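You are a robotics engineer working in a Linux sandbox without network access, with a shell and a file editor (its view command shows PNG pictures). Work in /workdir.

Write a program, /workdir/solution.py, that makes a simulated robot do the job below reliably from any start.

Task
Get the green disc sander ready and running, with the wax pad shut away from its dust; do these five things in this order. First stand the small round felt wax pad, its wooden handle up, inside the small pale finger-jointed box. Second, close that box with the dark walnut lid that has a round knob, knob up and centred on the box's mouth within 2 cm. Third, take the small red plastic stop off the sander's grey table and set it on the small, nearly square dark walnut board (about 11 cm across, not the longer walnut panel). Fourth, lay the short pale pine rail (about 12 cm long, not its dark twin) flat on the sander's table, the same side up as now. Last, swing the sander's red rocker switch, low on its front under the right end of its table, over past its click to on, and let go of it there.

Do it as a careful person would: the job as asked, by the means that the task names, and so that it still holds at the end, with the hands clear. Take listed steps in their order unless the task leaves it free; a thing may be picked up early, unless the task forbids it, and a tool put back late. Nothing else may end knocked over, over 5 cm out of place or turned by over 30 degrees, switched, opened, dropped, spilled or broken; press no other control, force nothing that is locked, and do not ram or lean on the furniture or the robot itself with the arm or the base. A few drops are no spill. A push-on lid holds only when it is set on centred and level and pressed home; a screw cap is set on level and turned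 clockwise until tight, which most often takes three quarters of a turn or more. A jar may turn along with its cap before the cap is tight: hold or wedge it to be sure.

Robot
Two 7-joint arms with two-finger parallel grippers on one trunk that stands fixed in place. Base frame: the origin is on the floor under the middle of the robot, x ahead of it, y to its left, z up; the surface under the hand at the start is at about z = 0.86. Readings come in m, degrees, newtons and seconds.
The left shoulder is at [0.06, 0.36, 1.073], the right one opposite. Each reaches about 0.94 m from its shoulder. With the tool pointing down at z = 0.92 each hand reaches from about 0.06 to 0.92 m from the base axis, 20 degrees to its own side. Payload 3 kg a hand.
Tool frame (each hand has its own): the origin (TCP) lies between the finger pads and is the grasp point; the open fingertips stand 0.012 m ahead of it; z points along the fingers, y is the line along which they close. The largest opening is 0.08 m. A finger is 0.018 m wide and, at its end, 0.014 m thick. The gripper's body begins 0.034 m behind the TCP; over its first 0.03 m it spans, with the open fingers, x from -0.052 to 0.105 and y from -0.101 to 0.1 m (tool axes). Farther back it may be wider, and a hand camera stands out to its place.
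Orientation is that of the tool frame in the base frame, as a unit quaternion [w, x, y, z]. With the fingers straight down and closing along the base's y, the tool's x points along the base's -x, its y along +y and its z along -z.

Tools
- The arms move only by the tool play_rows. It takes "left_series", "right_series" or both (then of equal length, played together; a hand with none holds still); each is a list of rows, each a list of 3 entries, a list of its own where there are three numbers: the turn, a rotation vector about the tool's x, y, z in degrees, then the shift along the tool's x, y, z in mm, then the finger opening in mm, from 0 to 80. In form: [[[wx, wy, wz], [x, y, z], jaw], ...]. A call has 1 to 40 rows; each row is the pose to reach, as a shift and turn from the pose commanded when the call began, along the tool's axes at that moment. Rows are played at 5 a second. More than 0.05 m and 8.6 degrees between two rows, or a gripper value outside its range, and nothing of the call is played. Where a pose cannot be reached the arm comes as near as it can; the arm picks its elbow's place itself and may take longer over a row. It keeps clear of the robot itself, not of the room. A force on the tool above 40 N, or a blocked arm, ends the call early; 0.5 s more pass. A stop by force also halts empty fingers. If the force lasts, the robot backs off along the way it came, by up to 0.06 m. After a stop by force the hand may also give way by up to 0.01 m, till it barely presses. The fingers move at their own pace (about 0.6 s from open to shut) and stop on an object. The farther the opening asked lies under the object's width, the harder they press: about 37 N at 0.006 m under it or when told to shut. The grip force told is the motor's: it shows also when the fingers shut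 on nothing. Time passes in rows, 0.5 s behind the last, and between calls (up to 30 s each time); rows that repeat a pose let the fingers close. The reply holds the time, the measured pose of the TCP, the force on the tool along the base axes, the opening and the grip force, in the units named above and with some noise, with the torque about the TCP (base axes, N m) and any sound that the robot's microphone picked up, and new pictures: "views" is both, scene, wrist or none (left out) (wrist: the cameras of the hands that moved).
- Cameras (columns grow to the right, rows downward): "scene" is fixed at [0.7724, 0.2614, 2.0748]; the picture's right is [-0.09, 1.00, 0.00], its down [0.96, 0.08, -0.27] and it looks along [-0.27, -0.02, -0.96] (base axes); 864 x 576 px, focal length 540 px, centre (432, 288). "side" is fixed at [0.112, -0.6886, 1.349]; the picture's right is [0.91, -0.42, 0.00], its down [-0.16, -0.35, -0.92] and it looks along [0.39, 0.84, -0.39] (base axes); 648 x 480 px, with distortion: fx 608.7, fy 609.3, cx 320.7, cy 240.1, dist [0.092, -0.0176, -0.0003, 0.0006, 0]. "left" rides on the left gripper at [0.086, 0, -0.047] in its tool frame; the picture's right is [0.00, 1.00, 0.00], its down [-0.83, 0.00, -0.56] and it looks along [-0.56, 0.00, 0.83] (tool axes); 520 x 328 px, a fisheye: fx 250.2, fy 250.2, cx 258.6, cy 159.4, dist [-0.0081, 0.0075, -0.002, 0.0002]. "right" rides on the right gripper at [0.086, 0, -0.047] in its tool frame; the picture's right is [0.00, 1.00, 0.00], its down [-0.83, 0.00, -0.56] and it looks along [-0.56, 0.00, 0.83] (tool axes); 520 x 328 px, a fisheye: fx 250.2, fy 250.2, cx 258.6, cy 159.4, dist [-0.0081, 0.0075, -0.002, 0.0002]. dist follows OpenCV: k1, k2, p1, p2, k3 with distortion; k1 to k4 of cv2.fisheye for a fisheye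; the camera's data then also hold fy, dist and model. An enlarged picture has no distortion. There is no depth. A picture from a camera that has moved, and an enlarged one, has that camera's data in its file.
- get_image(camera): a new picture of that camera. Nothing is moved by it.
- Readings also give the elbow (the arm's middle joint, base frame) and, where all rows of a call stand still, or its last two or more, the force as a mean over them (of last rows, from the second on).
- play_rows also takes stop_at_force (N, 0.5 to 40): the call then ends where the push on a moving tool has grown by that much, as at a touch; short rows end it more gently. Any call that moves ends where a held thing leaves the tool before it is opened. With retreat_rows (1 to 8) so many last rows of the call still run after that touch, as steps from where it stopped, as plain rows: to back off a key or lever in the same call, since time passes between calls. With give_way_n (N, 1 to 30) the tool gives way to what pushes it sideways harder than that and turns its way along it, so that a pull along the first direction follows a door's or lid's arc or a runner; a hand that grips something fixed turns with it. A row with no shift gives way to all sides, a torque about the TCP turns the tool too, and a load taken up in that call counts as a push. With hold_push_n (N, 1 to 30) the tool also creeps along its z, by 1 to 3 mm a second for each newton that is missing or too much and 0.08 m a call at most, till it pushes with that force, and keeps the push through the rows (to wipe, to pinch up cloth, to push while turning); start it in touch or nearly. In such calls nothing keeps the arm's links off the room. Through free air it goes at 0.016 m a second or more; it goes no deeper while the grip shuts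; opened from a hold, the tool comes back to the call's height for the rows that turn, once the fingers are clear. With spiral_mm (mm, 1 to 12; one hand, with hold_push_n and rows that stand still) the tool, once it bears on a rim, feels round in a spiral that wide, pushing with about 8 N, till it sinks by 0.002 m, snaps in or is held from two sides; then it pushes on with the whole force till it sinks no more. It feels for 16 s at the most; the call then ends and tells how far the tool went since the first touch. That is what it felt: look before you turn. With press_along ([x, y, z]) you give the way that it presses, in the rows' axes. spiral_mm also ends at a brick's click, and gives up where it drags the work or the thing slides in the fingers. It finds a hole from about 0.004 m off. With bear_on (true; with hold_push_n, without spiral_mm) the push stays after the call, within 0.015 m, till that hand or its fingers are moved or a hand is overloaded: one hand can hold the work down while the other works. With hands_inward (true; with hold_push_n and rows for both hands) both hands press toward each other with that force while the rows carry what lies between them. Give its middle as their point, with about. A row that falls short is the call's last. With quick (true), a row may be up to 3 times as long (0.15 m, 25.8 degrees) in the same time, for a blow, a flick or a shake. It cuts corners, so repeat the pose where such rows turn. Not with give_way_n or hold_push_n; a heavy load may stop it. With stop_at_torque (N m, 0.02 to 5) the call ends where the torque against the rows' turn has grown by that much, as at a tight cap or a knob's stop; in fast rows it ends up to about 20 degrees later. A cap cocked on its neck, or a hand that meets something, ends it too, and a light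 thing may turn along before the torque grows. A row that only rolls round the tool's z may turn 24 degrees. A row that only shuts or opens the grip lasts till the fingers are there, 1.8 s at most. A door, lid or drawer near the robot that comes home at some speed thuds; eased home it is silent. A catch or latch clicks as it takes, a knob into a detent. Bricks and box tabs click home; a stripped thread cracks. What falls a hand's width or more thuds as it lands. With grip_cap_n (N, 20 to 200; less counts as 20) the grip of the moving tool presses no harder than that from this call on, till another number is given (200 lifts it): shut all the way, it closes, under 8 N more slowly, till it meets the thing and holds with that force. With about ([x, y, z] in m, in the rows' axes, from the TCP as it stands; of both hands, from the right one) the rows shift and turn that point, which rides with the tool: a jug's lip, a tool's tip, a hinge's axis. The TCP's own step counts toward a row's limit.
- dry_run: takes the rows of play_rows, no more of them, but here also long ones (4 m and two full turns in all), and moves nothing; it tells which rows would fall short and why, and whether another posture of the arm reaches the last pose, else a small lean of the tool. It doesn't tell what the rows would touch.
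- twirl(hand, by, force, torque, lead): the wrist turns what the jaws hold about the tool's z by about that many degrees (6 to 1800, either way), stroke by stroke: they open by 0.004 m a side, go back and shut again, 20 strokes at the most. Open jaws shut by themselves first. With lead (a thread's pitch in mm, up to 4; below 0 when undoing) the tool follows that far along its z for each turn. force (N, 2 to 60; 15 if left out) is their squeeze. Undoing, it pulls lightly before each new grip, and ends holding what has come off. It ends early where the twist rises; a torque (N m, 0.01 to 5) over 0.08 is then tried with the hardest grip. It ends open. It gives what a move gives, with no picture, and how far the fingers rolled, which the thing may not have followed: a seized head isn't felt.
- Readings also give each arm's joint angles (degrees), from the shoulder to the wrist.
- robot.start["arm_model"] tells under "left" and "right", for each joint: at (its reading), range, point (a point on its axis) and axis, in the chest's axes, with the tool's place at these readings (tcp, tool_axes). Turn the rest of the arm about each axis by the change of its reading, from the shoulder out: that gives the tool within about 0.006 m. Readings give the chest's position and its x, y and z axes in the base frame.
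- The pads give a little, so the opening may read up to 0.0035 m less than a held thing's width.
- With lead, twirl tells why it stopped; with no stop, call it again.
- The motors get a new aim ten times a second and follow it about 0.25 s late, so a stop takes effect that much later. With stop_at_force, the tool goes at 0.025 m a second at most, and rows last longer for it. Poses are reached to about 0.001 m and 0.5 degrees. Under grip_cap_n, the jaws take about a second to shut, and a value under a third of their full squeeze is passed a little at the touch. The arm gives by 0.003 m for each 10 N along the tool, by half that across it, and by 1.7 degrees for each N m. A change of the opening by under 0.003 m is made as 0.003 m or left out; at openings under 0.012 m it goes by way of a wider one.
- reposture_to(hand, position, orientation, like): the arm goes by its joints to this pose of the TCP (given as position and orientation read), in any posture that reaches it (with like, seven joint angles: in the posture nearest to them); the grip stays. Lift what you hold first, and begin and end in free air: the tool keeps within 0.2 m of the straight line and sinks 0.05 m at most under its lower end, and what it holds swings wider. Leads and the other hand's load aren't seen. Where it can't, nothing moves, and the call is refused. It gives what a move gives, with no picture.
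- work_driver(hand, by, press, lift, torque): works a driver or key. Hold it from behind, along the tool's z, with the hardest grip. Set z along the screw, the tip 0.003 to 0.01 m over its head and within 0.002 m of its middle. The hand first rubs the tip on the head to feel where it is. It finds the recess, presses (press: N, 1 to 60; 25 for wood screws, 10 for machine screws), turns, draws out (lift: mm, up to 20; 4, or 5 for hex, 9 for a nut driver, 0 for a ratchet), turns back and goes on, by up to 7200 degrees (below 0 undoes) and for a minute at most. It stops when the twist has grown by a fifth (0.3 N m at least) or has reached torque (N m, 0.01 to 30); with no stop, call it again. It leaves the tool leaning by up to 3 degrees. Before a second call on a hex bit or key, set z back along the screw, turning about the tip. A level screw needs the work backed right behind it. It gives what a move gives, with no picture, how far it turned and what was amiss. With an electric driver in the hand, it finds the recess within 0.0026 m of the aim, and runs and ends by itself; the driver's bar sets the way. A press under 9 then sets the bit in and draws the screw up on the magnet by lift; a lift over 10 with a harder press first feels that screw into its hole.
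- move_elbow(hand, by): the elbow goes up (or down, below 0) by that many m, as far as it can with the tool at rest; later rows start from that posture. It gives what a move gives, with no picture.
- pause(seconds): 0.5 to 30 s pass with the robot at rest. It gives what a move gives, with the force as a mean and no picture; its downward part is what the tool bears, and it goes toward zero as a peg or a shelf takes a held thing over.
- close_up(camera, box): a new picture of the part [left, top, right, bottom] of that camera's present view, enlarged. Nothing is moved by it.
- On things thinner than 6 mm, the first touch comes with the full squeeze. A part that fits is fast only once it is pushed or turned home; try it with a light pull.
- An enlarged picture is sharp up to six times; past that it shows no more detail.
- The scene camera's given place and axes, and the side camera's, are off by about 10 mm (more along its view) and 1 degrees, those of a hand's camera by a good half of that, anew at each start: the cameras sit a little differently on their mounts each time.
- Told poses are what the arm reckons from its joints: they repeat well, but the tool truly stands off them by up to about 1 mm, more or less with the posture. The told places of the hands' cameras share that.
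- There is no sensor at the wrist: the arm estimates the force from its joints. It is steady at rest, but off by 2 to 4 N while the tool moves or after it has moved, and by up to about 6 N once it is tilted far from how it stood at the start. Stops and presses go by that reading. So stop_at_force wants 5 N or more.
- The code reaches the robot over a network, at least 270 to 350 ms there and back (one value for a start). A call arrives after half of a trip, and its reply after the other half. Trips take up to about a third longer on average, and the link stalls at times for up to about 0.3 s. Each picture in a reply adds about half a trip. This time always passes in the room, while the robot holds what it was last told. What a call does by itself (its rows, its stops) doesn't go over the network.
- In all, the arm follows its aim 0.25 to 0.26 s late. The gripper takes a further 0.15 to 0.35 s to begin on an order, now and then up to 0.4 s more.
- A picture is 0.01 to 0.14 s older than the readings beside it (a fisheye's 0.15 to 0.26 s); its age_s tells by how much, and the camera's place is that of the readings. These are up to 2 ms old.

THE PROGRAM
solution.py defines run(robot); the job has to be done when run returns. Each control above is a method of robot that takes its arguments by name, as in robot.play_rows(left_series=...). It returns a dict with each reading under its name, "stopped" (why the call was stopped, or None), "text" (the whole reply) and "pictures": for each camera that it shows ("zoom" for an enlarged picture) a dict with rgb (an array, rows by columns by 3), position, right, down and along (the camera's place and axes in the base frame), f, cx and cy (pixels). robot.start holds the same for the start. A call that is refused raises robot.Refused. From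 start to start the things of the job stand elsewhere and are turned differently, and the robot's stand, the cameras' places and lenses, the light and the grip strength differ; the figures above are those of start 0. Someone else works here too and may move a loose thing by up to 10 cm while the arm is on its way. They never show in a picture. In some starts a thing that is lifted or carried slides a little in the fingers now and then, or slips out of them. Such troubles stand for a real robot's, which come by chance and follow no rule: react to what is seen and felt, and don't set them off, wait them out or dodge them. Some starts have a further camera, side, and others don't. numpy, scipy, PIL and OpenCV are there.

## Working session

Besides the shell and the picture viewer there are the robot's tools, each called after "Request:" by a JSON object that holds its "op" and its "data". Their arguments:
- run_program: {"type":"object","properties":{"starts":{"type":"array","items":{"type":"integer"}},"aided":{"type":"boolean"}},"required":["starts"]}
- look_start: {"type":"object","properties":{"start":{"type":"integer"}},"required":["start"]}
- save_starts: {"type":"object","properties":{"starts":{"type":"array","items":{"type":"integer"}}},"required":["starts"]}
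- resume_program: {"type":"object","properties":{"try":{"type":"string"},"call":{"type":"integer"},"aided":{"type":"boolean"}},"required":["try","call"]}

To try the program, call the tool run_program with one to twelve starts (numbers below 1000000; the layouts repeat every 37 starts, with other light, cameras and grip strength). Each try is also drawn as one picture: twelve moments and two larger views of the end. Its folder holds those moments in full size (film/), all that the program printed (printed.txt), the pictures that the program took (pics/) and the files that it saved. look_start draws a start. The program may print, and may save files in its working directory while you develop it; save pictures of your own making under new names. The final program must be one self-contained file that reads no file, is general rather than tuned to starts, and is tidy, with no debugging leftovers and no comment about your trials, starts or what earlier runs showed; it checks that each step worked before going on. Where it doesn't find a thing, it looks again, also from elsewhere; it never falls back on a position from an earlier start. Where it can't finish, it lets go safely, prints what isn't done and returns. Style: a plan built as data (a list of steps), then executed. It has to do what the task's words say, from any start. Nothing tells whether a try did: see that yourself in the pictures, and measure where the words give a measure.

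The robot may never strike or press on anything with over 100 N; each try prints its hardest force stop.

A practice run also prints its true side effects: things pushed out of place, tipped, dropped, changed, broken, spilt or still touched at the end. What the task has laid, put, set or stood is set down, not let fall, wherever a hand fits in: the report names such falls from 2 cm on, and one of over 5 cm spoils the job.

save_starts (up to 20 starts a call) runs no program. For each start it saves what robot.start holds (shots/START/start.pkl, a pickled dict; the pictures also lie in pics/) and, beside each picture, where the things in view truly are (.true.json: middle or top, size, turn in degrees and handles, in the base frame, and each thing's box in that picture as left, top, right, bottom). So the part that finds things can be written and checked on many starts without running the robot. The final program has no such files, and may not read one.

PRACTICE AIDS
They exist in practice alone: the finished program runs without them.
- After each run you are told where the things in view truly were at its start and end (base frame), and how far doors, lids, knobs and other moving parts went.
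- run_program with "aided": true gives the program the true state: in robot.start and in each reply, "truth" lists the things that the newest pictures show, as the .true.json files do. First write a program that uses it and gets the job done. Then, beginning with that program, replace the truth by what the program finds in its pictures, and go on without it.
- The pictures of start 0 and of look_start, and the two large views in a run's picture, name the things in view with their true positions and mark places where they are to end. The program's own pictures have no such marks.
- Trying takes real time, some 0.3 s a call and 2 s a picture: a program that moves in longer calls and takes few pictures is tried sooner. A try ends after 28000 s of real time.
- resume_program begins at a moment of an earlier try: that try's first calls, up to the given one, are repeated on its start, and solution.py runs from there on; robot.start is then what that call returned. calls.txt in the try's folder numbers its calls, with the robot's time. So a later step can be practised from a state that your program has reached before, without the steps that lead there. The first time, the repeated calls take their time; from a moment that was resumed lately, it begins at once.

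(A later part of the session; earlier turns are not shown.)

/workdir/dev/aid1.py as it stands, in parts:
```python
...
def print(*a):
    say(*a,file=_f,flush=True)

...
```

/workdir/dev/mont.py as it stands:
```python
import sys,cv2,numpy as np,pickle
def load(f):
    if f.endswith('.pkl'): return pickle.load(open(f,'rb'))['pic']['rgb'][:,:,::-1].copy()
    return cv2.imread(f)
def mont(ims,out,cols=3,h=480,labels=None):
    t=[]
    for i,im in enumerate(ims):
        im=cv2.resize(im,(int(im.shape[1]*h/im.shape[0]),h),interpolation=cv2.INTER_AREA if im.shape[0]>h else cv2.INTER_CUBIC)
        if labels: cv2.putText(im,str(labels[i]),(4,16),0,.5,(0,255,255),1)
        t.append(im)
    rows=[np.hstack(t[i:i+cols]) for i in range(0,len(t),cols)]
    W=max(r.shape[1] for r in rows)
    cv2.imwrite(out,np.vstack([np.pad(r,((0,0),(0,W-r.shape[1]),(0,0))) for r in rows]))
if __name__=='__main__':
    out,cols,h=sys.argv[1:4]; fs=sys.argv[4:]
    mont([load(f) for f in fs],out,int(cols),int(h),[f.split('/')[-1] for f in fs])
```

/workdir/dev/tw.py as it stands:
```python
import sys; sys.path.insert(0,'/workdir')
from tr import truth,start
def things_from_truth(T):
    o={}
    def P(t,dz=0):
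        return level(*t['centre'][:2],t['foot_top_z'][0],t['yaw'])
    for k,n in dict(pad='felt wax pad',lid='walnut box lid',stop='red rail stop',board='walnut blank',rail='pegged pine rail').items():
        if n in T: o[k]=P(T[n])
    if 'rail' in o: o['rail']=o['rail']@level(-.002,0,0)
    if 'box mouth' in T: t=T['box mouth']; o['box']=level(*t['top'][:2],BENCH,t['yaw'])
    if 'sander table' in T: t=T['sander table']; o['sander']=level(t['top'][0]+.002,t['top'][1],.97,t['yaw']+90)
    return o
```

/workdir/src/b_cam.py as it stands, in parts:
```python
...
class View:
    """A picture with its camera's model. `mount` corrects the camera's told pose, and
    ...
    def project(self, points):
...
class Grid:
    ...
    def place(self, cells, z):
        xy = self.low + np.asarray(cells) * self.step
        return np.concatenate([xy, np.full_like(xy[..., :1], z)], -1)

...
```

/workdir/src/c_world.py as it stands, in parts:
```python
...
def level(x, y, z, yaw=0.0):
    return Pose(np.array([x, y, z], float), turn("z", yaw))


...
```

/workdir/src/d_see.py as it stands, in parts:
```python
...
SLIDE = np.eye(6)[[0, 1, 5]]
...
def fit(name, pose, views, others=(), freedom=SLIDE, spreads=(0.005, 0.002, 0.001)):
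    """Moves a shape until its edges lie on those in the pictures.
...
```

Request:
{"op": "run_program", "data": {"starts": [112,113,114,115,116,117,118,119]}}

```text
start 112: the program ran to its end; ended at 282 s after 102 calls; force stops 0; side effects: none; picture: runs/033_start112/film.png
truly, at the start (base frame, m): felt wax pad middle [0.493, 0.164, 0.885], turned -24.0 degrees; finger-jointed box top [0.7, 0.11, 0.865], turned -90.0 degrees; walnut box lid middle [0.291, -0.032, 0.877], turned -90.0 degrees; box mouth top [0.7, 0.11, 0.916], turned -90.0 degrees; red rail stop middle [0.717, 0.406, 0.985], turned 79.0 degrees; walnut blank middle [0.83, 0.629, 0.868], turned 107.0 degrees; pegged pine rail middle [0.62, 0.512, 0.871], turned -175.0 degrees; sander table top [0.746, 0.34, 0.97], turned -90.0 degrees; sander switch middle [0.793, 0.219, 0.908], turned to -11.0 degrees (shut -11.0, open 11.0); carver power button middle [0.555, -0.028, 0.911], slid to -0.0 (shut 0.0, open 0.002); head down button middle [0.532, -0.072, 0.911], slid to -0.0 (shut 0.0, open 0.002); head up button middle [0.575, -0.072, 0.911], slid to -0.0 (shut 0.0, open 0.002); carriage back button middle [0.532, -0.113, 0.911], slid to -0.0 (shut 0.0, open 0.002); carriage forward button middle [0.575, -0.113, 0.911], slid to -0.0 (shut 0.0, open 0.002); gantry return button middle [0.532, -0.154, 0.911], slid to -0.0 (shut 0.0, open 0.002); gantry away button middle [0.575, -0.154, 0.911], slid to -0.0 (shut 0.0, open 0.002)
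truly, at the end (base frame, m): felt wax pad middle [0.7, 0.11, 0.89], turned 6.0 degrees; walnut box lid middle [0.7, 0.11, 0.933], turned -90.0 degrees; box mouth top [0.7, 0.11, 0.916], turned -90.0 degrees; red rail stop middle [0.829, 0.627, 0.891], turned 108.0 degrees; walnut blank middle [0.83, 0.629, 0.868], turned 107.0 degrees; pegged pine rail middle [0.745, 0.3, 0.981], turned -110.0 degrees; sander table top [0.746, 0.34, 0.97], turned -90.0 degrees; sander switch middle [0.793, 0.219, 0.908], turned to 10.9 degrees (shut -11.0, open 11.0); oil dish middle [0.56, 0.63, 0.875], turned -82.0 degrees
truly, parts that move: sander switch turns from -11 (shut) to 11 (open) degrees: -11 at the start, -11 to 10.9 on the way, 10.9 at the end; carver power button slides from 0 (shut) to 2 (open) mm: -0 at the start, -0 to -0 on the way, -0 at the end; head down button slides from 0 (shut) to 2 (open) mm: -0 at the start, -0 to -0 on the way, -0 at the end; head up button slides from 0 (shut) to 2 (open) mm: -0 at the start, -0 to -0 on the way, -0 at the end; carriage back button slides from 0 (shut) to 2 (open) mm: -0 at the start, -0 to -0 on the way, -0 at the end; carriage forward button slides from 0 (shut) to 2 (open) mm: -0 at the start, -0 to -0 on the way, -0 at the end; gantry return button slides from 0 (shut) to 2 (open) mm: -0 at the start, -0 to -0 on the way, -0 at the end; gantry away button slides from 0 (shut) to 2 (open) mm: -0 at the start, -0 to -0 on the way, -0 at the end
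Done: stand the wax pad in the box
Done: close the box with its lid
Done: set the stop on the walnut board
Done: lay the pine rail on the sander's table
Done: switch the sander on

start 113: the program ran to its end; ended at 336 s after 123 calls; force stops 0; side effects: none; picture: runs/033_start113/film.png
truly, at the start (base frame, m): felt wax pad middle [0.368, 0.163, 0.885], turned 32.0 degrees; finger-jointed box top [0.7, 0.11, 0.865], turned -90.0 degrees; walnut box lid middle [0.428, 0.008, 0.877], turned -90.0 degrees; box mouth top [0.7, 0.11, 0.916], turned -90.0 degrees; red rail stop middle [0.753, 0.299, 0.985], turned -133.0 degrees; walnut blank middle [0.872, 0.579, 0.868], turned 110.0 degrees; pegged pine rail middle [0.414, 0.556, 0.871], turned -161.0 degrees; sander table top [0.746, 0.34, 0.97], turned -90.0 degrees; sander switch middle [0.793, 0.219, 0.908], turned to -11.0 degrees (shut -11.0, open 11.0); carver power button middle [0.555, -0.028, 0.911], slid to -0.0 (shut 0.0, open 0.002); head down button middle [0.532, -0.072, 0.911], slid to -0.0 (shut 0.0, open 0.002); head up button middle [0.575, -0.072, 0.911], slid to -0.0 (shut 0.0, open 0.002); carriage back button middle [0.532, -0.113, 0.911], slid to -0.0 (shut 0.0, open 0.002); carriage forward button middle [0.575, -0.113, 0.911], slid to -0.0 (shut 0.0, open 0.002); gantry return button middle [0.532, -0.154, 0.911], slid to -0.0 (shut 0.0, open 0.002); gantry away button middle [0.575, -0.154, 0.911], slid to -0.0 (shut 0.0, open 0.002)
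truly, at the end (base frame, m): felt wax pad middle [0.7, 0.109, 0.89], turned 34.0 degrees; walnut box lid middle [0.7, 0.109, 0.933], turned -90.0 degrees; box mouth top [0.7, 0.11, 0.916], turned -90.0 degrees; red rail stop middle [0.872, 0.578, 0.891], turned 169.0 degrees; walnut blank middle [0.872, 0.579, 0.868], turned 110.0 degrees; pegged pine rail middle [0.738, 0.303, 0.981], turned 76.0 degrees; sander table top [0.746, 0.34, 0.97], turned -90.0 degrees; sander switch middle [0.793, 0.219, 0.908], turned to 10.9 degrees (shut -11.0, open 11.0); oil dish middle [0.56, 0.63, 0.875], turned -82.0 degrees
truly, parts that move: sander switch turns from -11 (shut) to 11 (open) degrees: -11 at the start, -11 to 10.9 on the way, 10.9 at the end; carver power button slides from 0 (shut) to 2 (open) mm: -0 at the start, -0 to -0 on the way, -0 at the end; head down button slides from 0 (shut) to 2 (open) mm: -0 at the start, -0 to -0 on the way, -0 at the end; head up button slides from 0 (shut) to 2 (open) mm: -0 at the start, -0 to -0 on the way, -0 at the end; carriage back button slides from 0 (shut) to 2 (open) mm: -0 at the start, -0 to -0 on the way, -0 at the end; carriage forward button slides from 0 (shut) to 2 (open) mm: -0 at the start, -0 to -0 on the way, -0 at the end; gantry return button slides from 0 (shut) to 2 (open) mm: -0 at the start, -0 to -0 on the way, -0 at the end; gantry away button slides from 0 (shut) to 2 (open) mm: -0 at the start, -0 to -0 on the way, -0 at the end
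Done: stand the wax pad in the box
Done: close the box with its lid
set the stop on the walnut board: the left arm stopped in row 6 (left hand): the held thing left the tool
Done: set the stop on the walnut board
Done: lay the pine rail on the sander's table
Done: switch the sander on

start 114: the program ran to its end; ended at 415 s after 144 calls; force stops 0; side effects: none; picture: runs/033_start114/film.png
truly, at the start (base frame, m): felt wax pad middle [0.801, -0.052, 0.885], turned 109.0 degrees; finger-jointed box top [0.7, -0.09, 0.865], turned -90.0 degrees; walnut box lid middle [0.288, -0.12, 0.877], turned -90.0 degrees; box mouth top [0.7, -0.09, 0.916], turned -90.0 degrees; red rail stop middle [0.715, 0.171, 0.985], turned -121.0 degrees; walnut blank middle [0.881, 0.386, 0.868], turned 146.0 degrees; pegged pine rail middle [0.682, 0.328, 0.871], turned -4.0 degrees; sander table top [0.746, 0.14, 0.97], turned -90.0 degrees; sander switch middle [0.793, 0.019, 0.908], turned to -11.0 degrees (shut -11.0, open 11.0); carver power button middle [0.555, -0.228, 0.911], slid to -0.0 (shut 0.0, open 0.002); head down button middle [0.532, -0.272, 0.911], slid to -0.0 (shut 0.0, open 0.002); head up button middle [0.575, -0.272, 0.911], slid to -0.0 (shut 0.0, open 0.002); pegged walnut rail middle [0.602, 0.215, 0.871], turned 7.0 degrees; carriage back button middle [0.532, -0.313, 0.911], slid to -0.0 (shut 0.0, open 0.002); oil dish middle [0.56, 0.43, 0.875], turned -82.0 degrees; carriage forward button middle [0.575, -0.313, 0.911], slid to -0.0 (shut 0.0, open 0.002)
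truly, at the end (base frame, m): felt wax pad middle [0.703, -0.09, 0.89], turned 77.0 degrees; finger-jointed box top [0.701, -0.09, 0.865], turned -90.0 degrees; walnut box lid middle [0.701, -0.089, 0.933], turned -90.0 degrees; box mouth top [0.701, -0.09, 0.916], turned -90.0 degrees; red rail stop middle [0.881, 0.385, 0.891], turned -108.0 degrees; walnut blank middle [0.881, 0.386, 0.868], turned 146.0 degrees; pegged pine rail middle [0.746, 0.175, 0.981], turned -69.0 degrees; sander table top [0.746, 0.14, 0.97], turned -90.0 degrees; sander switch middle [0.793, 0.019, 0.908], turned to 10.9 degrees (shut -11.0, open 11.0); sanding block middle [0.575, 0.535, 0.875], turned -19.0 degrees; gantry return button middle [0.532, -0.354, 0.911], slid to -0.0 (shut 0.0, open 0.002)
truly, parts that move: sander switch turns from -11 (shut) to 11 (open) degrees: -11 at the start, -11 to 10.9 on the way, 10.9 at the end; carver power button slides from 0 (shut) to 2 (open) mm: -0 at the start, -0 to -0 on the way, -0 at the end; head down button slides from 0 (shut) to 2 (open) mm: -0 at the start, -0 to -0 on the way, -0 at the end; head up button slides from 0 (shut) to 2 (open) mm: -0 at the start, -0 to -0 on the way, -0 at the end; carriage back button slides from 0 (shut) to 2 (open) mm: -0 at the start, -0 to -0 on the way, -0 at the end; carriage forward button slides from 0 (shut) to 2 (open) mm: -0 at the start, -0 to -0 on the way, -0 at the end; gantry return button slides from 0 (shut) to 2 (open) mm: -0 at the start, -0 to -0 on the way, -0 at the end; gantry away button slides from 0 (shut) to 2 (open) mm: -0 at the start, -0 to -0 on the way, -0 at the end
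stand the wax pad in the box: the fingers missed the pad
stand the wax pad in the box: the pad may not be where it was
Done: stand the wax pad in the box
Done: close the box with its lid
Done: set the stop on the walnut board
Done: lay the pine rail on the sander's table
Done: switch the sander on

start 115: the program ran to its end; ended at 438 s after 154 calls; force stops 0; side effects: none; picture: runs/033_start115/film.png
truly, at the start (base frame, m): felt wax pad middle [0.449, -0.142, 0.885], turned -3.0 degrees; finger-jointed box top [0.75, -0.24, 0.865], turned -90.0 degrees; walnut box lid middle [0.358, -0.316, 0.877], turned -90.0 degrees; box mouth top [0.75, -0.24, 0.916], turned -90.0 degrees; red rail stop middle [0.779, 0.073, 0.985], turned -177.0 degrees; walnut blank middle [0.928, 0.215, 0.868], turned 2.0 degrees; pegged pine rail middle [0.706, 0.175, 0.871], turned -157.0 degrees; sander table top [0.796, -0.01, 0.97], turned -90.0 degrees; sander switch middle [0.843, -0.131, 0.908], turned to -11.0 degrees (shut -11.0, open 11.0); pegged walnut rail middle [0.652, 0.065, 0.871], turned 7.0 degrees; sanding disc middle [0.854, -0.01, 0.985], turned to 0.0 degrees (shut 0.0, open 360.0); oil dish middle [0.61, 0.28, 0.875], turned -82.0 degrees; carver power button middle [0.605, -0.378, 0.911], slid to -0.0 (shut 0.0, open 0.002); head down button middle [0.582, -0.422, 0.911], slid to -0.0 (shut 0.0, open 0.002); head up button middle [0.625, -0.422, 0.911], slid to -0.0 (shut 0.0, open 0.002); carriage back button middle [0.582, -0.463, 0.911], slid to -0.0 (shut 0.0, open 0.002)
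truly, at the end (base frame, m): felt wax pad middle [0.75, -0.241, 0.89], turned -7.0 degrees; walnut box lid middle [0.751, -0.241, 0.933], turned -90.0 degrees; box mouth top [0.75, -0.24, 0.916], turned -90.0 degrees; red rail stop middle [0.926, 0.215, 0.891], turned 167.0 degrees; walnut blank middle [0.928, 0.215, 0.868], turned 2.0 degrees; pegged pine rail middle [0.794, -0.049, 0.981], turned -110.0 degrees; sander table top [0.796, -0.01, 0.97], turned -90.0 degrees; sander switch middle [0.843, -0.131, 0.908], turned to 10.9 degrees (shut -11.0, open 11.0); gantry return button middle [0.582, -0.504, 0.911], slid to -0.0 (shut 0.0, open 0.002); carriage back button middle [0.582, -0.463, 0.911], slid to -0.0 (shut 0.0, open 0.002); gantry away button middle [0.625, -0.504, 0.911], slid to -0.0 (shut 0.0, open 0.002); head down button middle [0.582, -0.422, 0.911], slid to -0.0 (shut 0.0, open 0.002); carriage forward button middle [0.625, -0.463, 0.911], slid to -0.0 (shut 0.0, open 0.002)
truly, parts that move: sander switch turns from -11 (shut) to 11 (open) degrees: -11 at the start, -11 to 10.9 on the way, 10.9 at the end; sanding disc turns from 0 (shut) to 360 (open) degrees: 0 at the start, 0 to 19479.7 on the way, 19479.7 at the end; carver power button slides from 0 (shut) to 2 (open) mm: -0 at the start, -0 to -0 on the way, -0 at the end; head down button slides from 0 (shut) to 2 (open) mm: -0 at the start, -0 to -0 on the way, -0 at the end; head up button slides from 0 (shut) to 2 (open) mm: -0 at the start, -0 to -0 on the way, -0 at the end; carriage back button slides from 0 (shut) to 2 (open) mm: -0 at the start, -0 to -0 on the way, -0 at the end; carriage forward button slides from 0 (shut) to 2 (open) mm: -0 at the start, -0 to -0 on the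 way, -0 at the end; gantry away button slides from 0 (shut) to 2 (open) mm: -0 at the start, -0 to -0 on the way, -0 at the end
Done: stand the wax pad in the box
Done: close the box with its lid
set the stop on the walnut board: the stop may not be where it was
Done: set the stop on the walnut board
lay the pine rail on the sander's table: the left arm stopped in row 11 (left hand): the held thing left the tool
Done: lay the pine rail on the sander's table
Done: switch the sander on

start 116: the program ran to its end; ended at 408 s after 144 calls; force stops 0; side effects: none; picture: runs/033_start116/film.png
truly, at the start (base frame, m): felt wax pad middle [0.475, -0.044, 0.885], turned 155.0 degrees; finger-jointed box top [0.7, -0.19, 0.865], turned -90.0 degrees; walnut box lid middle [0.273, -0.255, 0.877], turned -90.0 degrees; box mouth top [0.7, -0.19, 0.916], turned -90.0 degrees; red rail stop middle [0.764, 0.047, 0.985], turned -6.0 degrees; walnut blank middle [0.861, 0.287, 0.868], turned 158.0 degrees; pegged pine rail middle [0.456, 0.199, 0.871], turned 104.0 degrees; sander table top [0.746, 0.04, 0.97], turned -90.0 degrees; sander switch middle [0.793, -0.081, 0.908], turned to -11.0 degrees (shut -11.0, open 11.0); carver power button middle [0.555, -0.328, 0.911], slid to -0.0 (shut 0.0, open 0.002); finger-jointed box middle [0.7, -0.19, 0.89], turned -90.0 degrees; head up button middle [0.575, -0.372, 0.911], slid to -0.0 (shut 0.0, open 0.002); head down button middle [0.532, -0.372, 0.911], slid to -0.0 (shut 0.0, open 0.002); carriage forward button middle [0.575, -0.413, 0.911], slid to -0.0 (shut 0.0, open 0.002); carriage back button middle [0.532, -0.413, 0.911], slid to -0.0 (shut 0.0, open 0.002); wax tin lid middle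 [0.57, -0.04, 0.883], turned -80.0 degrees
truly, at the end (base frame, m): felt wax pad middle [0.699, -0.19, 0.89], turned 121.0 degrees; walnut box lid middle [0.7, -0.19, 0.933], turned -90.0 degrees; box mouth top [0.7, -0.19, 0.916], turned -90.0 degrees; red rail stop middle [0.86, 0.289, 0.891], turned -7.0 degrees; walnut blank middle [0.861, 0.287, 0.868], turned 158.0 degrees; pegged pine rail middle [0.745, 0.078, 0.981], turned 112.0 degrees; sander table top [0.746, 0.04, 0.97], turned -90.0 degrees; sander switch middle [0.793, -0.081, 0.908], turned to 10.9 degrees (shut -11.0, open 11.0); gantry return button middle [0.532, -0.454, 0.911], slid to -0.0 (shut 0.0, open 0.002); gantry away button middle [0.575, -0.454, 0.911], slid to -0.0 (shut 0.0, open 0.002); carriage back button middle [0.532, -0.413, 0.911], slid to -0.0 (shut 0.0, open 0.002); carriage forward button middle [0.575, -0.413, 0.911], slid to -0.0 (shut 0.0, open 0.002); head down button middle [0.532, -0.372, 0.911], slid to -0.0 (shut 0.0, open 0.002); walnut panel middle [0.6, 0.585, 0.868], turned -90.0 degrees
truly, parts that move: sander switch turns from -11 (shut) to 11 (open) degrees: -11 at the start, -11 to 10.9 on the way, 10.9 at the end; carver power button slides from 0 (shut) to 2 (open) mm: -0 at the start, -0 to -0 on the way, -0 at the end; head up button slides from 0 (shut) to 2 (open) mm: -0 at the start, -0 to -0 on the way, -0 at the end; head down button slides from 0 (shut) to 2 (open) mm: -0 at the start, -0 to -0 on the way, -0 at the end; carriage forward button slides from 0 (shut) to 2 (open) mm: -0 at the start, -0 to -0 on the way, -0 at the end; carriage back button slides from 0 (shut) to 2 (open) mm: -0 at the start, -0 to -0 on the way, -0 at the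 end; gantry away button slides from 0 (shut) to 2 (open) mm: -0 at the start, -0 to -0 on the way, -0 at the end; gantry return button slides from 0 (shut) to 2 (open) mm: -0 at the start, -0 to -0 on the way, -0 at the end
Done: stand the wax pad in the box
close the box with its lid: the box may not be where it was
Done: close the box with its lid
Done: set the stop on the walnut board
Done: lay the pine rail on the sander's table
Done: switch the sander on

start 117: the program ran to its end; ended at 284 s after 104 calls; force stops 0; side effects: none; picture: runs/033_start117/film.png
truly, at the start (base frame, m): felt wax pad middle [0.587, 0.076, 0.885], turned -147.0 degrees; finger-jointed box top [0.75, 0.06, 0.865], turned -90.0 degrees; walnut box lid middle [0.442, -0.049, 0.877], turned -90.0 degrees; box mouth top [0.75, 0.06, 0.916], turned -90.0 degrees; red rail stop middle [0.775, 0.313, 0.985], turned 20.0 degrees; walnut blank middle [0.864, 0.513, 0.868], turned 68.0 degrees; pegged pine rail middle [0.526, 0.474, 0.871], turned -91.0 degrees; sander table top [0.796, 0.29, 0.97], turned -90.0 degrees; sander switch middle [0.843, 0.169, 0.908], turned to -11.0 degrees (shut -11.0, open 11.0); carver power button middle [0.605, -0.078, 0.911], slid to -0.0 (shut 0.0, open 0.002); head down button middle [0.582, -0.122, 0.911], slid to -0.0 (shut 0.0, open 0.002); head up button middle [0.625, -0.122, 0.911], slid to -0.0 (shut 0.0, open 0.002); carriage back button middle [0.582, -0.163, 0.911], slid to -0.0 (shut 0.0, open 0.002); carriage forward button middle [0.625, -0.163, 0.911], slid to -0.0 (shut 0.0, open 0.002); gantry return button middle [0.582, -0.204, 0.911], slid to -0.0 (shut 0.0, open 0.002); gantry away button middle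 [0.625, -0.204, 0.911], slid to -0.0 (shut 0.0, open 0.002)
truly, at the end (base frame, m): felt wax pad middle [0.751, 0.061, 0.89], turned -150.0 degrees; walnut box lid middle [0.751, 0.061, 0.933], turned -90.0 degrees; box mouth top [0.75, 0.06, 0.916], turned -90.0 degrees; red rail stop middle [0.864, 0.514, 0.891], turned 9.0 degrees; walnut blank middle [0.864, 0.513, 0.868], turned 68.0 degrees; pegged pine rail middle [0.793, 0.251, 0.981], turned -112.0 degrees; sander table top [0.796, 0.29, 0.97], turned -90.0 degrees; sander switch middle [0.843, 0.169, 0.908], turned to 11.0 degrees (shut -11.0, open 11.0)
truly, parts that move: sander switch turns from -11 (shut) to 11 (open) degrees: -11 at the start, -11 to 11 on the way, 11 at the end; carver power button slides from 0 (shut) to 2 (open) mm: -0 at the start, -0 to -0 on the way, -0 at the end; head down button slides from 0 (shut) to 2 (open) mm: -0 at the start, -0 to -0 on the way, -0 at the end; head up button slides from 0 (shut) to 2 (open) mm: -0 at the start, -0 to -0 on the way, -0 at the end; carriage back button slides from 0 (shut) to 2 (open) mm: -0 at the start, -0 to -0 on the way, -0 at the end; carriage forward button slides from 0 (shut) to 2 (open) mm: -0 at the start, -0 to -0 on the way, -0 at the end; gantry return button slides from 0 (shut) to 2 (open) mm: -0 at the start, -0 to -0 on the way, -0 at the end; gantry away button slides from 0 (shut) to 2 (open) mm: -0 at the start, -0 to -0 on the way, -0 at the end
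Done: stand the wax pad in the box
Done: close the box with its lid
Done: set the stop on the walnut board
Done: lay the pine rail on the sander's table
Done: switch the sander on

start 118: the program ran to its end; ended at 281 s after 101 calls; force stops 0; side effects: none; picture: runs/033_start118/film.png
truly, at the start (base frame, m): felt wax pad middle [0.359, 0.21, 0.885], turned 135.0 degrees; finger-jointed box top [0.7, 0.11, 0.865], turned -90.0 degrees; walnut box lid middle [0.431, -0.004, 0.877], turned -90.0 degrees; box mouth top [0.7, 0.11, 0.916], turned -90.0 degrees; red rail stop middle [0.772, 0.398, 0.985], turned 16.0 degrees; walnut blank middle [0.865, 0.551, 0.868], turned 94.0 degrees; pegged pine rail middle [0.466, 0.464, 0.871], turned -68.0 degrees; sander table top [0.746, 0.34, 0.97], turned -90.0 degrees; sander switch middle [0.793, 0.219, 0.908], turned to -11.0 degrees (shut -11.0, open 11.0); pegged walnut rail middle [0.602, 0.415, 0.871], turned 7.0 degrees; carver power button middle [0.555, -0.028, 0.911], slid to -0.0 (shut 0.0, open 0.002); head down button middle [0.532, -0.072, 0.911], slid to -0.0 (shut 0.0, open 0.002); head up button middle [0.575, -0.072, 0.911], slid to -0.0 (shut 0.0, open 0.002); carriage back button middle [0.532, -0.113, 0.911], slid to -0.0 (shut 0.0, open 0.002); wax tin lid middle [0.57, 0.26, 0.883], turned -80.0 degrees; oil dish middle [0.56, 0.63, 0.875], turned -82.0 degrees
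truly, at the end (base frame, m): felt wax pad middle [0.7, 0.109, 0.89], turned 134.0 degrees; walnut box lid middle [0.699, 0.11, 0.933], turned -90.0 degrees; box mouth top [0.7, 0.11, 0.916], turned -90.0 degrees; red rail stop middle [0.865, 0.551, 0.891], turned -25.0 degrees; walnut blank middle [0.865, 0.551, 0.868], turned 94.0 degrees; pegged pine rail middle [0.746, 0.303, 0.981], turned -110.0 degrees; sander table top [0.746, 0.34, 0.97], turned -90.0 degrees; sander switch middle [0.793, 0.219, 0.908], turned to 10.9 degrees (shut -11.0, open 11.0); oil dish middle [0.56, 0.63, 0.875], turned -82.0 degrees
truly, parts that move: sander switch turns from -11 (shut) to 11 (open) degrees: -11 at the start, -11 to 10.9 on the way, 10.9 at the end; carver power button slides from 0 (shut) to 2 (open) mm: -0 at the start, -0 to -0 on the way, -0 at the end; head down button slides from 0 (shut) to 2 (open) mm: -0 at the start, -0 to -0 on the way, -0 at the end; head up button slides from 0 (shut) to 2 (open) mm: -0 at the start, -0 to -0 on the way, -0 at the end; carriage back button slides from 0 (shut) to 2 (open) mm: -0 at the start, -0 to -0 on the way, -0 at the end; carriage forward button slides from 0 (shut) to 2 (open) mm: -0 at the start, -0 to -0 on the way, -0 at the end; gantry return button slides from 0 (shut) to 2 (open) mm: -0 at the start, -0 to -0 on the way, -0 at the end; gantry away button slides from 0 (shut) to 2 (open) mm: -0 at the start, -0 to -0 on the way, -0 at the end
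Done: stand the wax pad in the box
Done: close the box with its lid
Done: set the stop on the walnut board
Done: lay the pine rail on the sander's table
Done: switch the sander on

start 119: the program ran to its end; ended at 343 s after 123 calls; force stops 0; side effects: none; picture: runs/033_start119/film.png
truly, at the start (base frame, m): felt wax pad middle [0.431, 0.027, 0.885], turned -35.0 degrees; finger-jointed box top [0.75, 0.11, 0.865], turned -90.0 degrees; walnut box lid middle [0.506, 0.218, 0.877], turned -90.0 degrees; box mouth top [0.75, 0.11, 0.916], turned -90.0 degrees; red rail stop middle [0.769, 0.38, 0.985], turned -158.0 degrees; walnut blank middle [0.83, 0.6, 0.868], turned 177.0 degrees; pegged pine rail middle [0.488, 0.436, 0.871], turned 33.0 degrees; sander table top [0.796, 0.34, 0.97], turned -90.0 degrees; sander switch middle [0.843, 0.219, 0.908], turned to -11.0 degrees (shut -11.0, open 11.0); carver power button middle [0.605, -0.028, 0.911], slid to -0.0 (shut 0.0, open 0.002); head down button middle [0.582, -0.072, 0.911], slid to -0.0 (shut 0.0, open 0.002); head up button middle [0.625, -0.072, 0.911], slid to -0.0 (shut 0.0, open 0.002); carriage back button middle [0.582, -0.113, 0.911], slid to -0.0 (shut 0.0, open 0.002); carriage forward button middle [0.625, -0.113, 0.911], slid to -0.0 (shut 0.0, open 0.002); gantry return button middle [0.582, -0.154, 0.911], slid to -0.0 (shut 0.0, open 0.002); gantry away button middle [0.625, -0.154, 0.911], slid to -0.0 (shut 0.0, open 0.002)
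truly, at the end (base frame, m): felt wax pad middle [0.749, 0.109, 0.89], turned -15.0 degrees; walnut box lid middle [0.75, 0.109, 0.933], turned -90.0 degrees; box mouth top [0.75, 0.11, 0.916], turned -90.0 degrees; red rail stop middle [0.829, 0.602, 0.891], turned -170.0 degrees; walnut blank middle [0.83, 0.6, 0.868], turned 177.0 degrees; pegged pine rail middle [0.795, 0.304, 0.981], turned 70.0 degrees; sander table top [0.796, 0.34, 0.97], turned -90.0 degrees; sander switch middle [0.843, 0.219, 0.908], turned to 10.9 degrees (shut -11.0, open 11.0)
truly, parts that move: sander switch turns from -11 (shut) to 11 (open) degrees: -11 at the start, -11 to 10.9 on the way, 10.9 at the end; carver power button slides from 0 (shut) to 2 (open) mm: -0 at the start, -0 to -0 on the way, -0 at the end; head down button slides from 0 (shut) to 2 (open) mm: -0 at the start, -0 to -0 on the way, -0 at the end; head up button slides from 0 (shut) to 2 (open) mm: -0 at the start, -0 to -0 on the way, -0 at the end; carriage back button slides from 0 (shut) to 2 (open) mm: -0 at the start, -0 to -0 on the way, -0 at the end; carriage forward button slides from 0 (shut) to 2 (open) mm: -0 at the start, -0 to -0 on the way, -0 at the end; gantry return button slides from 0 (shut) to 2 (open) mm: -0 at the start, -0 to -0 on the way, -0 at the end; gantry away button slides from 0 (shut) to 2 (open) mm: -0 at the start, -0 to -0 on the way, -0 at the end
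stand the wax pad in the box: the fingers missed the pad
Done: stand the wax pad in the box
Done: close the box with its lid
Done: set the stop on the walnut board
Done: lay the pine rail on the sander's table
Done: switch the sander on
```

```bash
cd /workdir; ls runs/033_start115/pics | grep png | tail -16 | tr '\n' ' '; grep -h "rail.*/1[78][0-9]" runs/02[79]*/detail.txt | head -3; P=runs/033_start115/pics; F=($(ls $P/*_left.png | tail -14)); python3 dev/mont.py pics/a.png 4 250 ${F[@]:2:12}
```

```text
103_left.png 105_left.png 108_left.png 111_left.png 118_left.png 125_left.png 130_left.png 141_left.png 143_left.png 146_left.png 151_left.png 154_left.png 157_left.png 163_right.png 175_right.png 180_right.png   fallen rail 0.7 [1.9, 1.5, 0.2] y0.2 tilt0/180 6 3
  shows hover_rail rail 0.72 1.1 [1.9, 1.5, 0.2] y0.2 tilt0/180
  shows after_rail rail 0.83 0.8 [-0.2, 1.3, 0.0] y0.2 tilt0/180
```

View /workdir/pics/a.png

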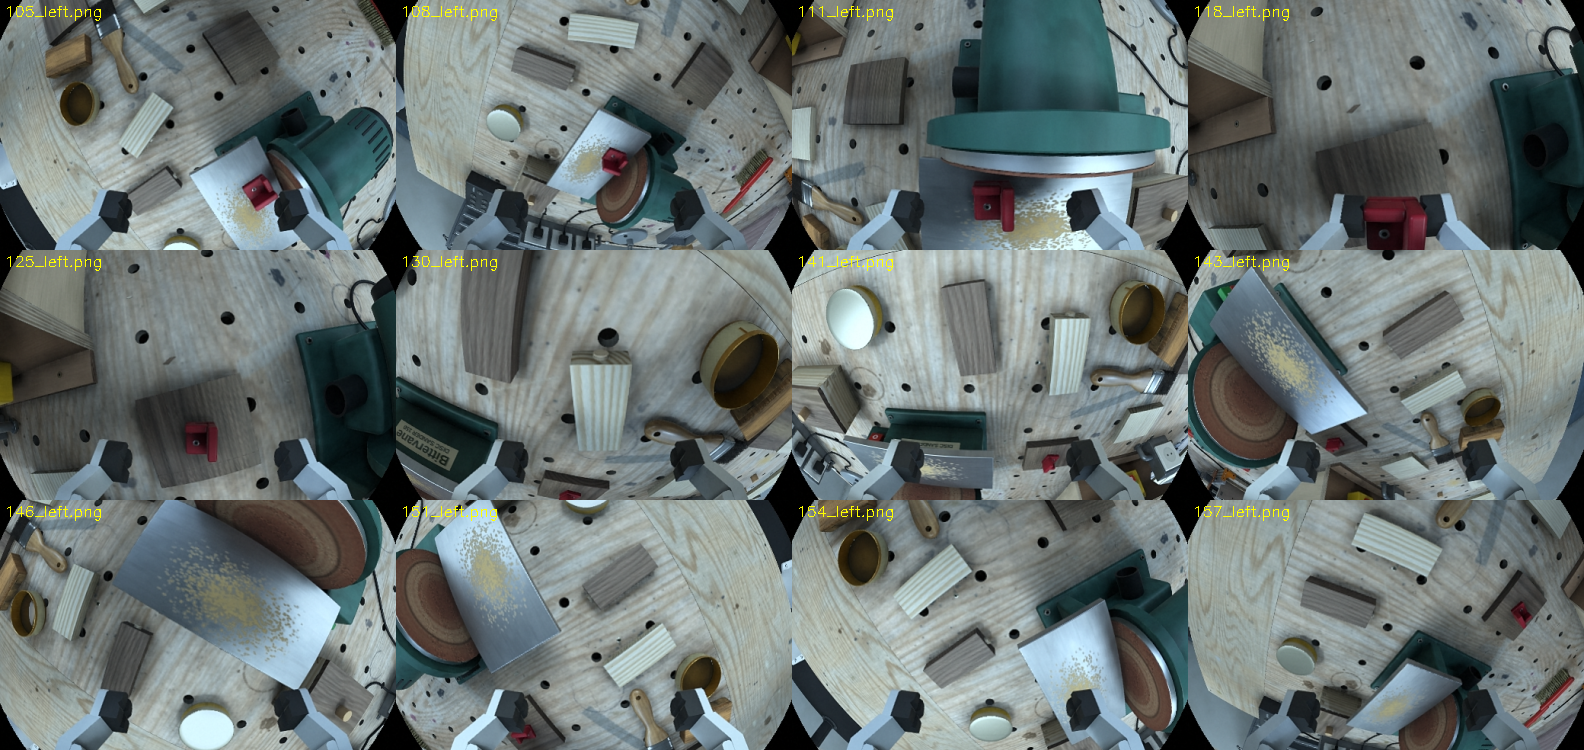

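```bash
cd /workdir; cat > dev/p16.py <<'E'
exec(open('/workdir/dev/lib.py').read())
import json
def load(f):
    j=json.load(open(f+'.json')); j['rgb']=cv2.imread(f+'.png')[:,:,::-1].copy()
    if 'f' not in j: print(j.keys())
    return View('left',j)
P='/workdir/runs/033_start115/pics/'; ims=[]
for f,(x,y,z,yaw) in (('130_left',(.706,.175,.86,-157)),('175_right',(.794,-.049,.97,-110))):
    v=load(P+f); p=level(x,y,z,yaw); p=fit('rail',p,[v],(),SLIDE,(.006,.003,.001))[0]
    g=np.moveaxis(np.mgrid[-.035:.035:.0002,-.07:.07:.0002],0,-1); pts=p.place(np.dstack([g[...,1],-g[...,0],np.full(g.shape[:2],.022)]))
    im=cv2.remap(v.rgb[:,:,::-1].copy(),v.project(pts).astype(np.float32),None,cv2.INTER_CUBIC)
    ims.append(cv2.normalize(im,None,0,255,cv2.NORM_MINMAX))
cv2.imwrite('/workdir/pics/a.png',np.vstack(ims))
E
python3 dev/p16.py
```

```text
(no output)
```

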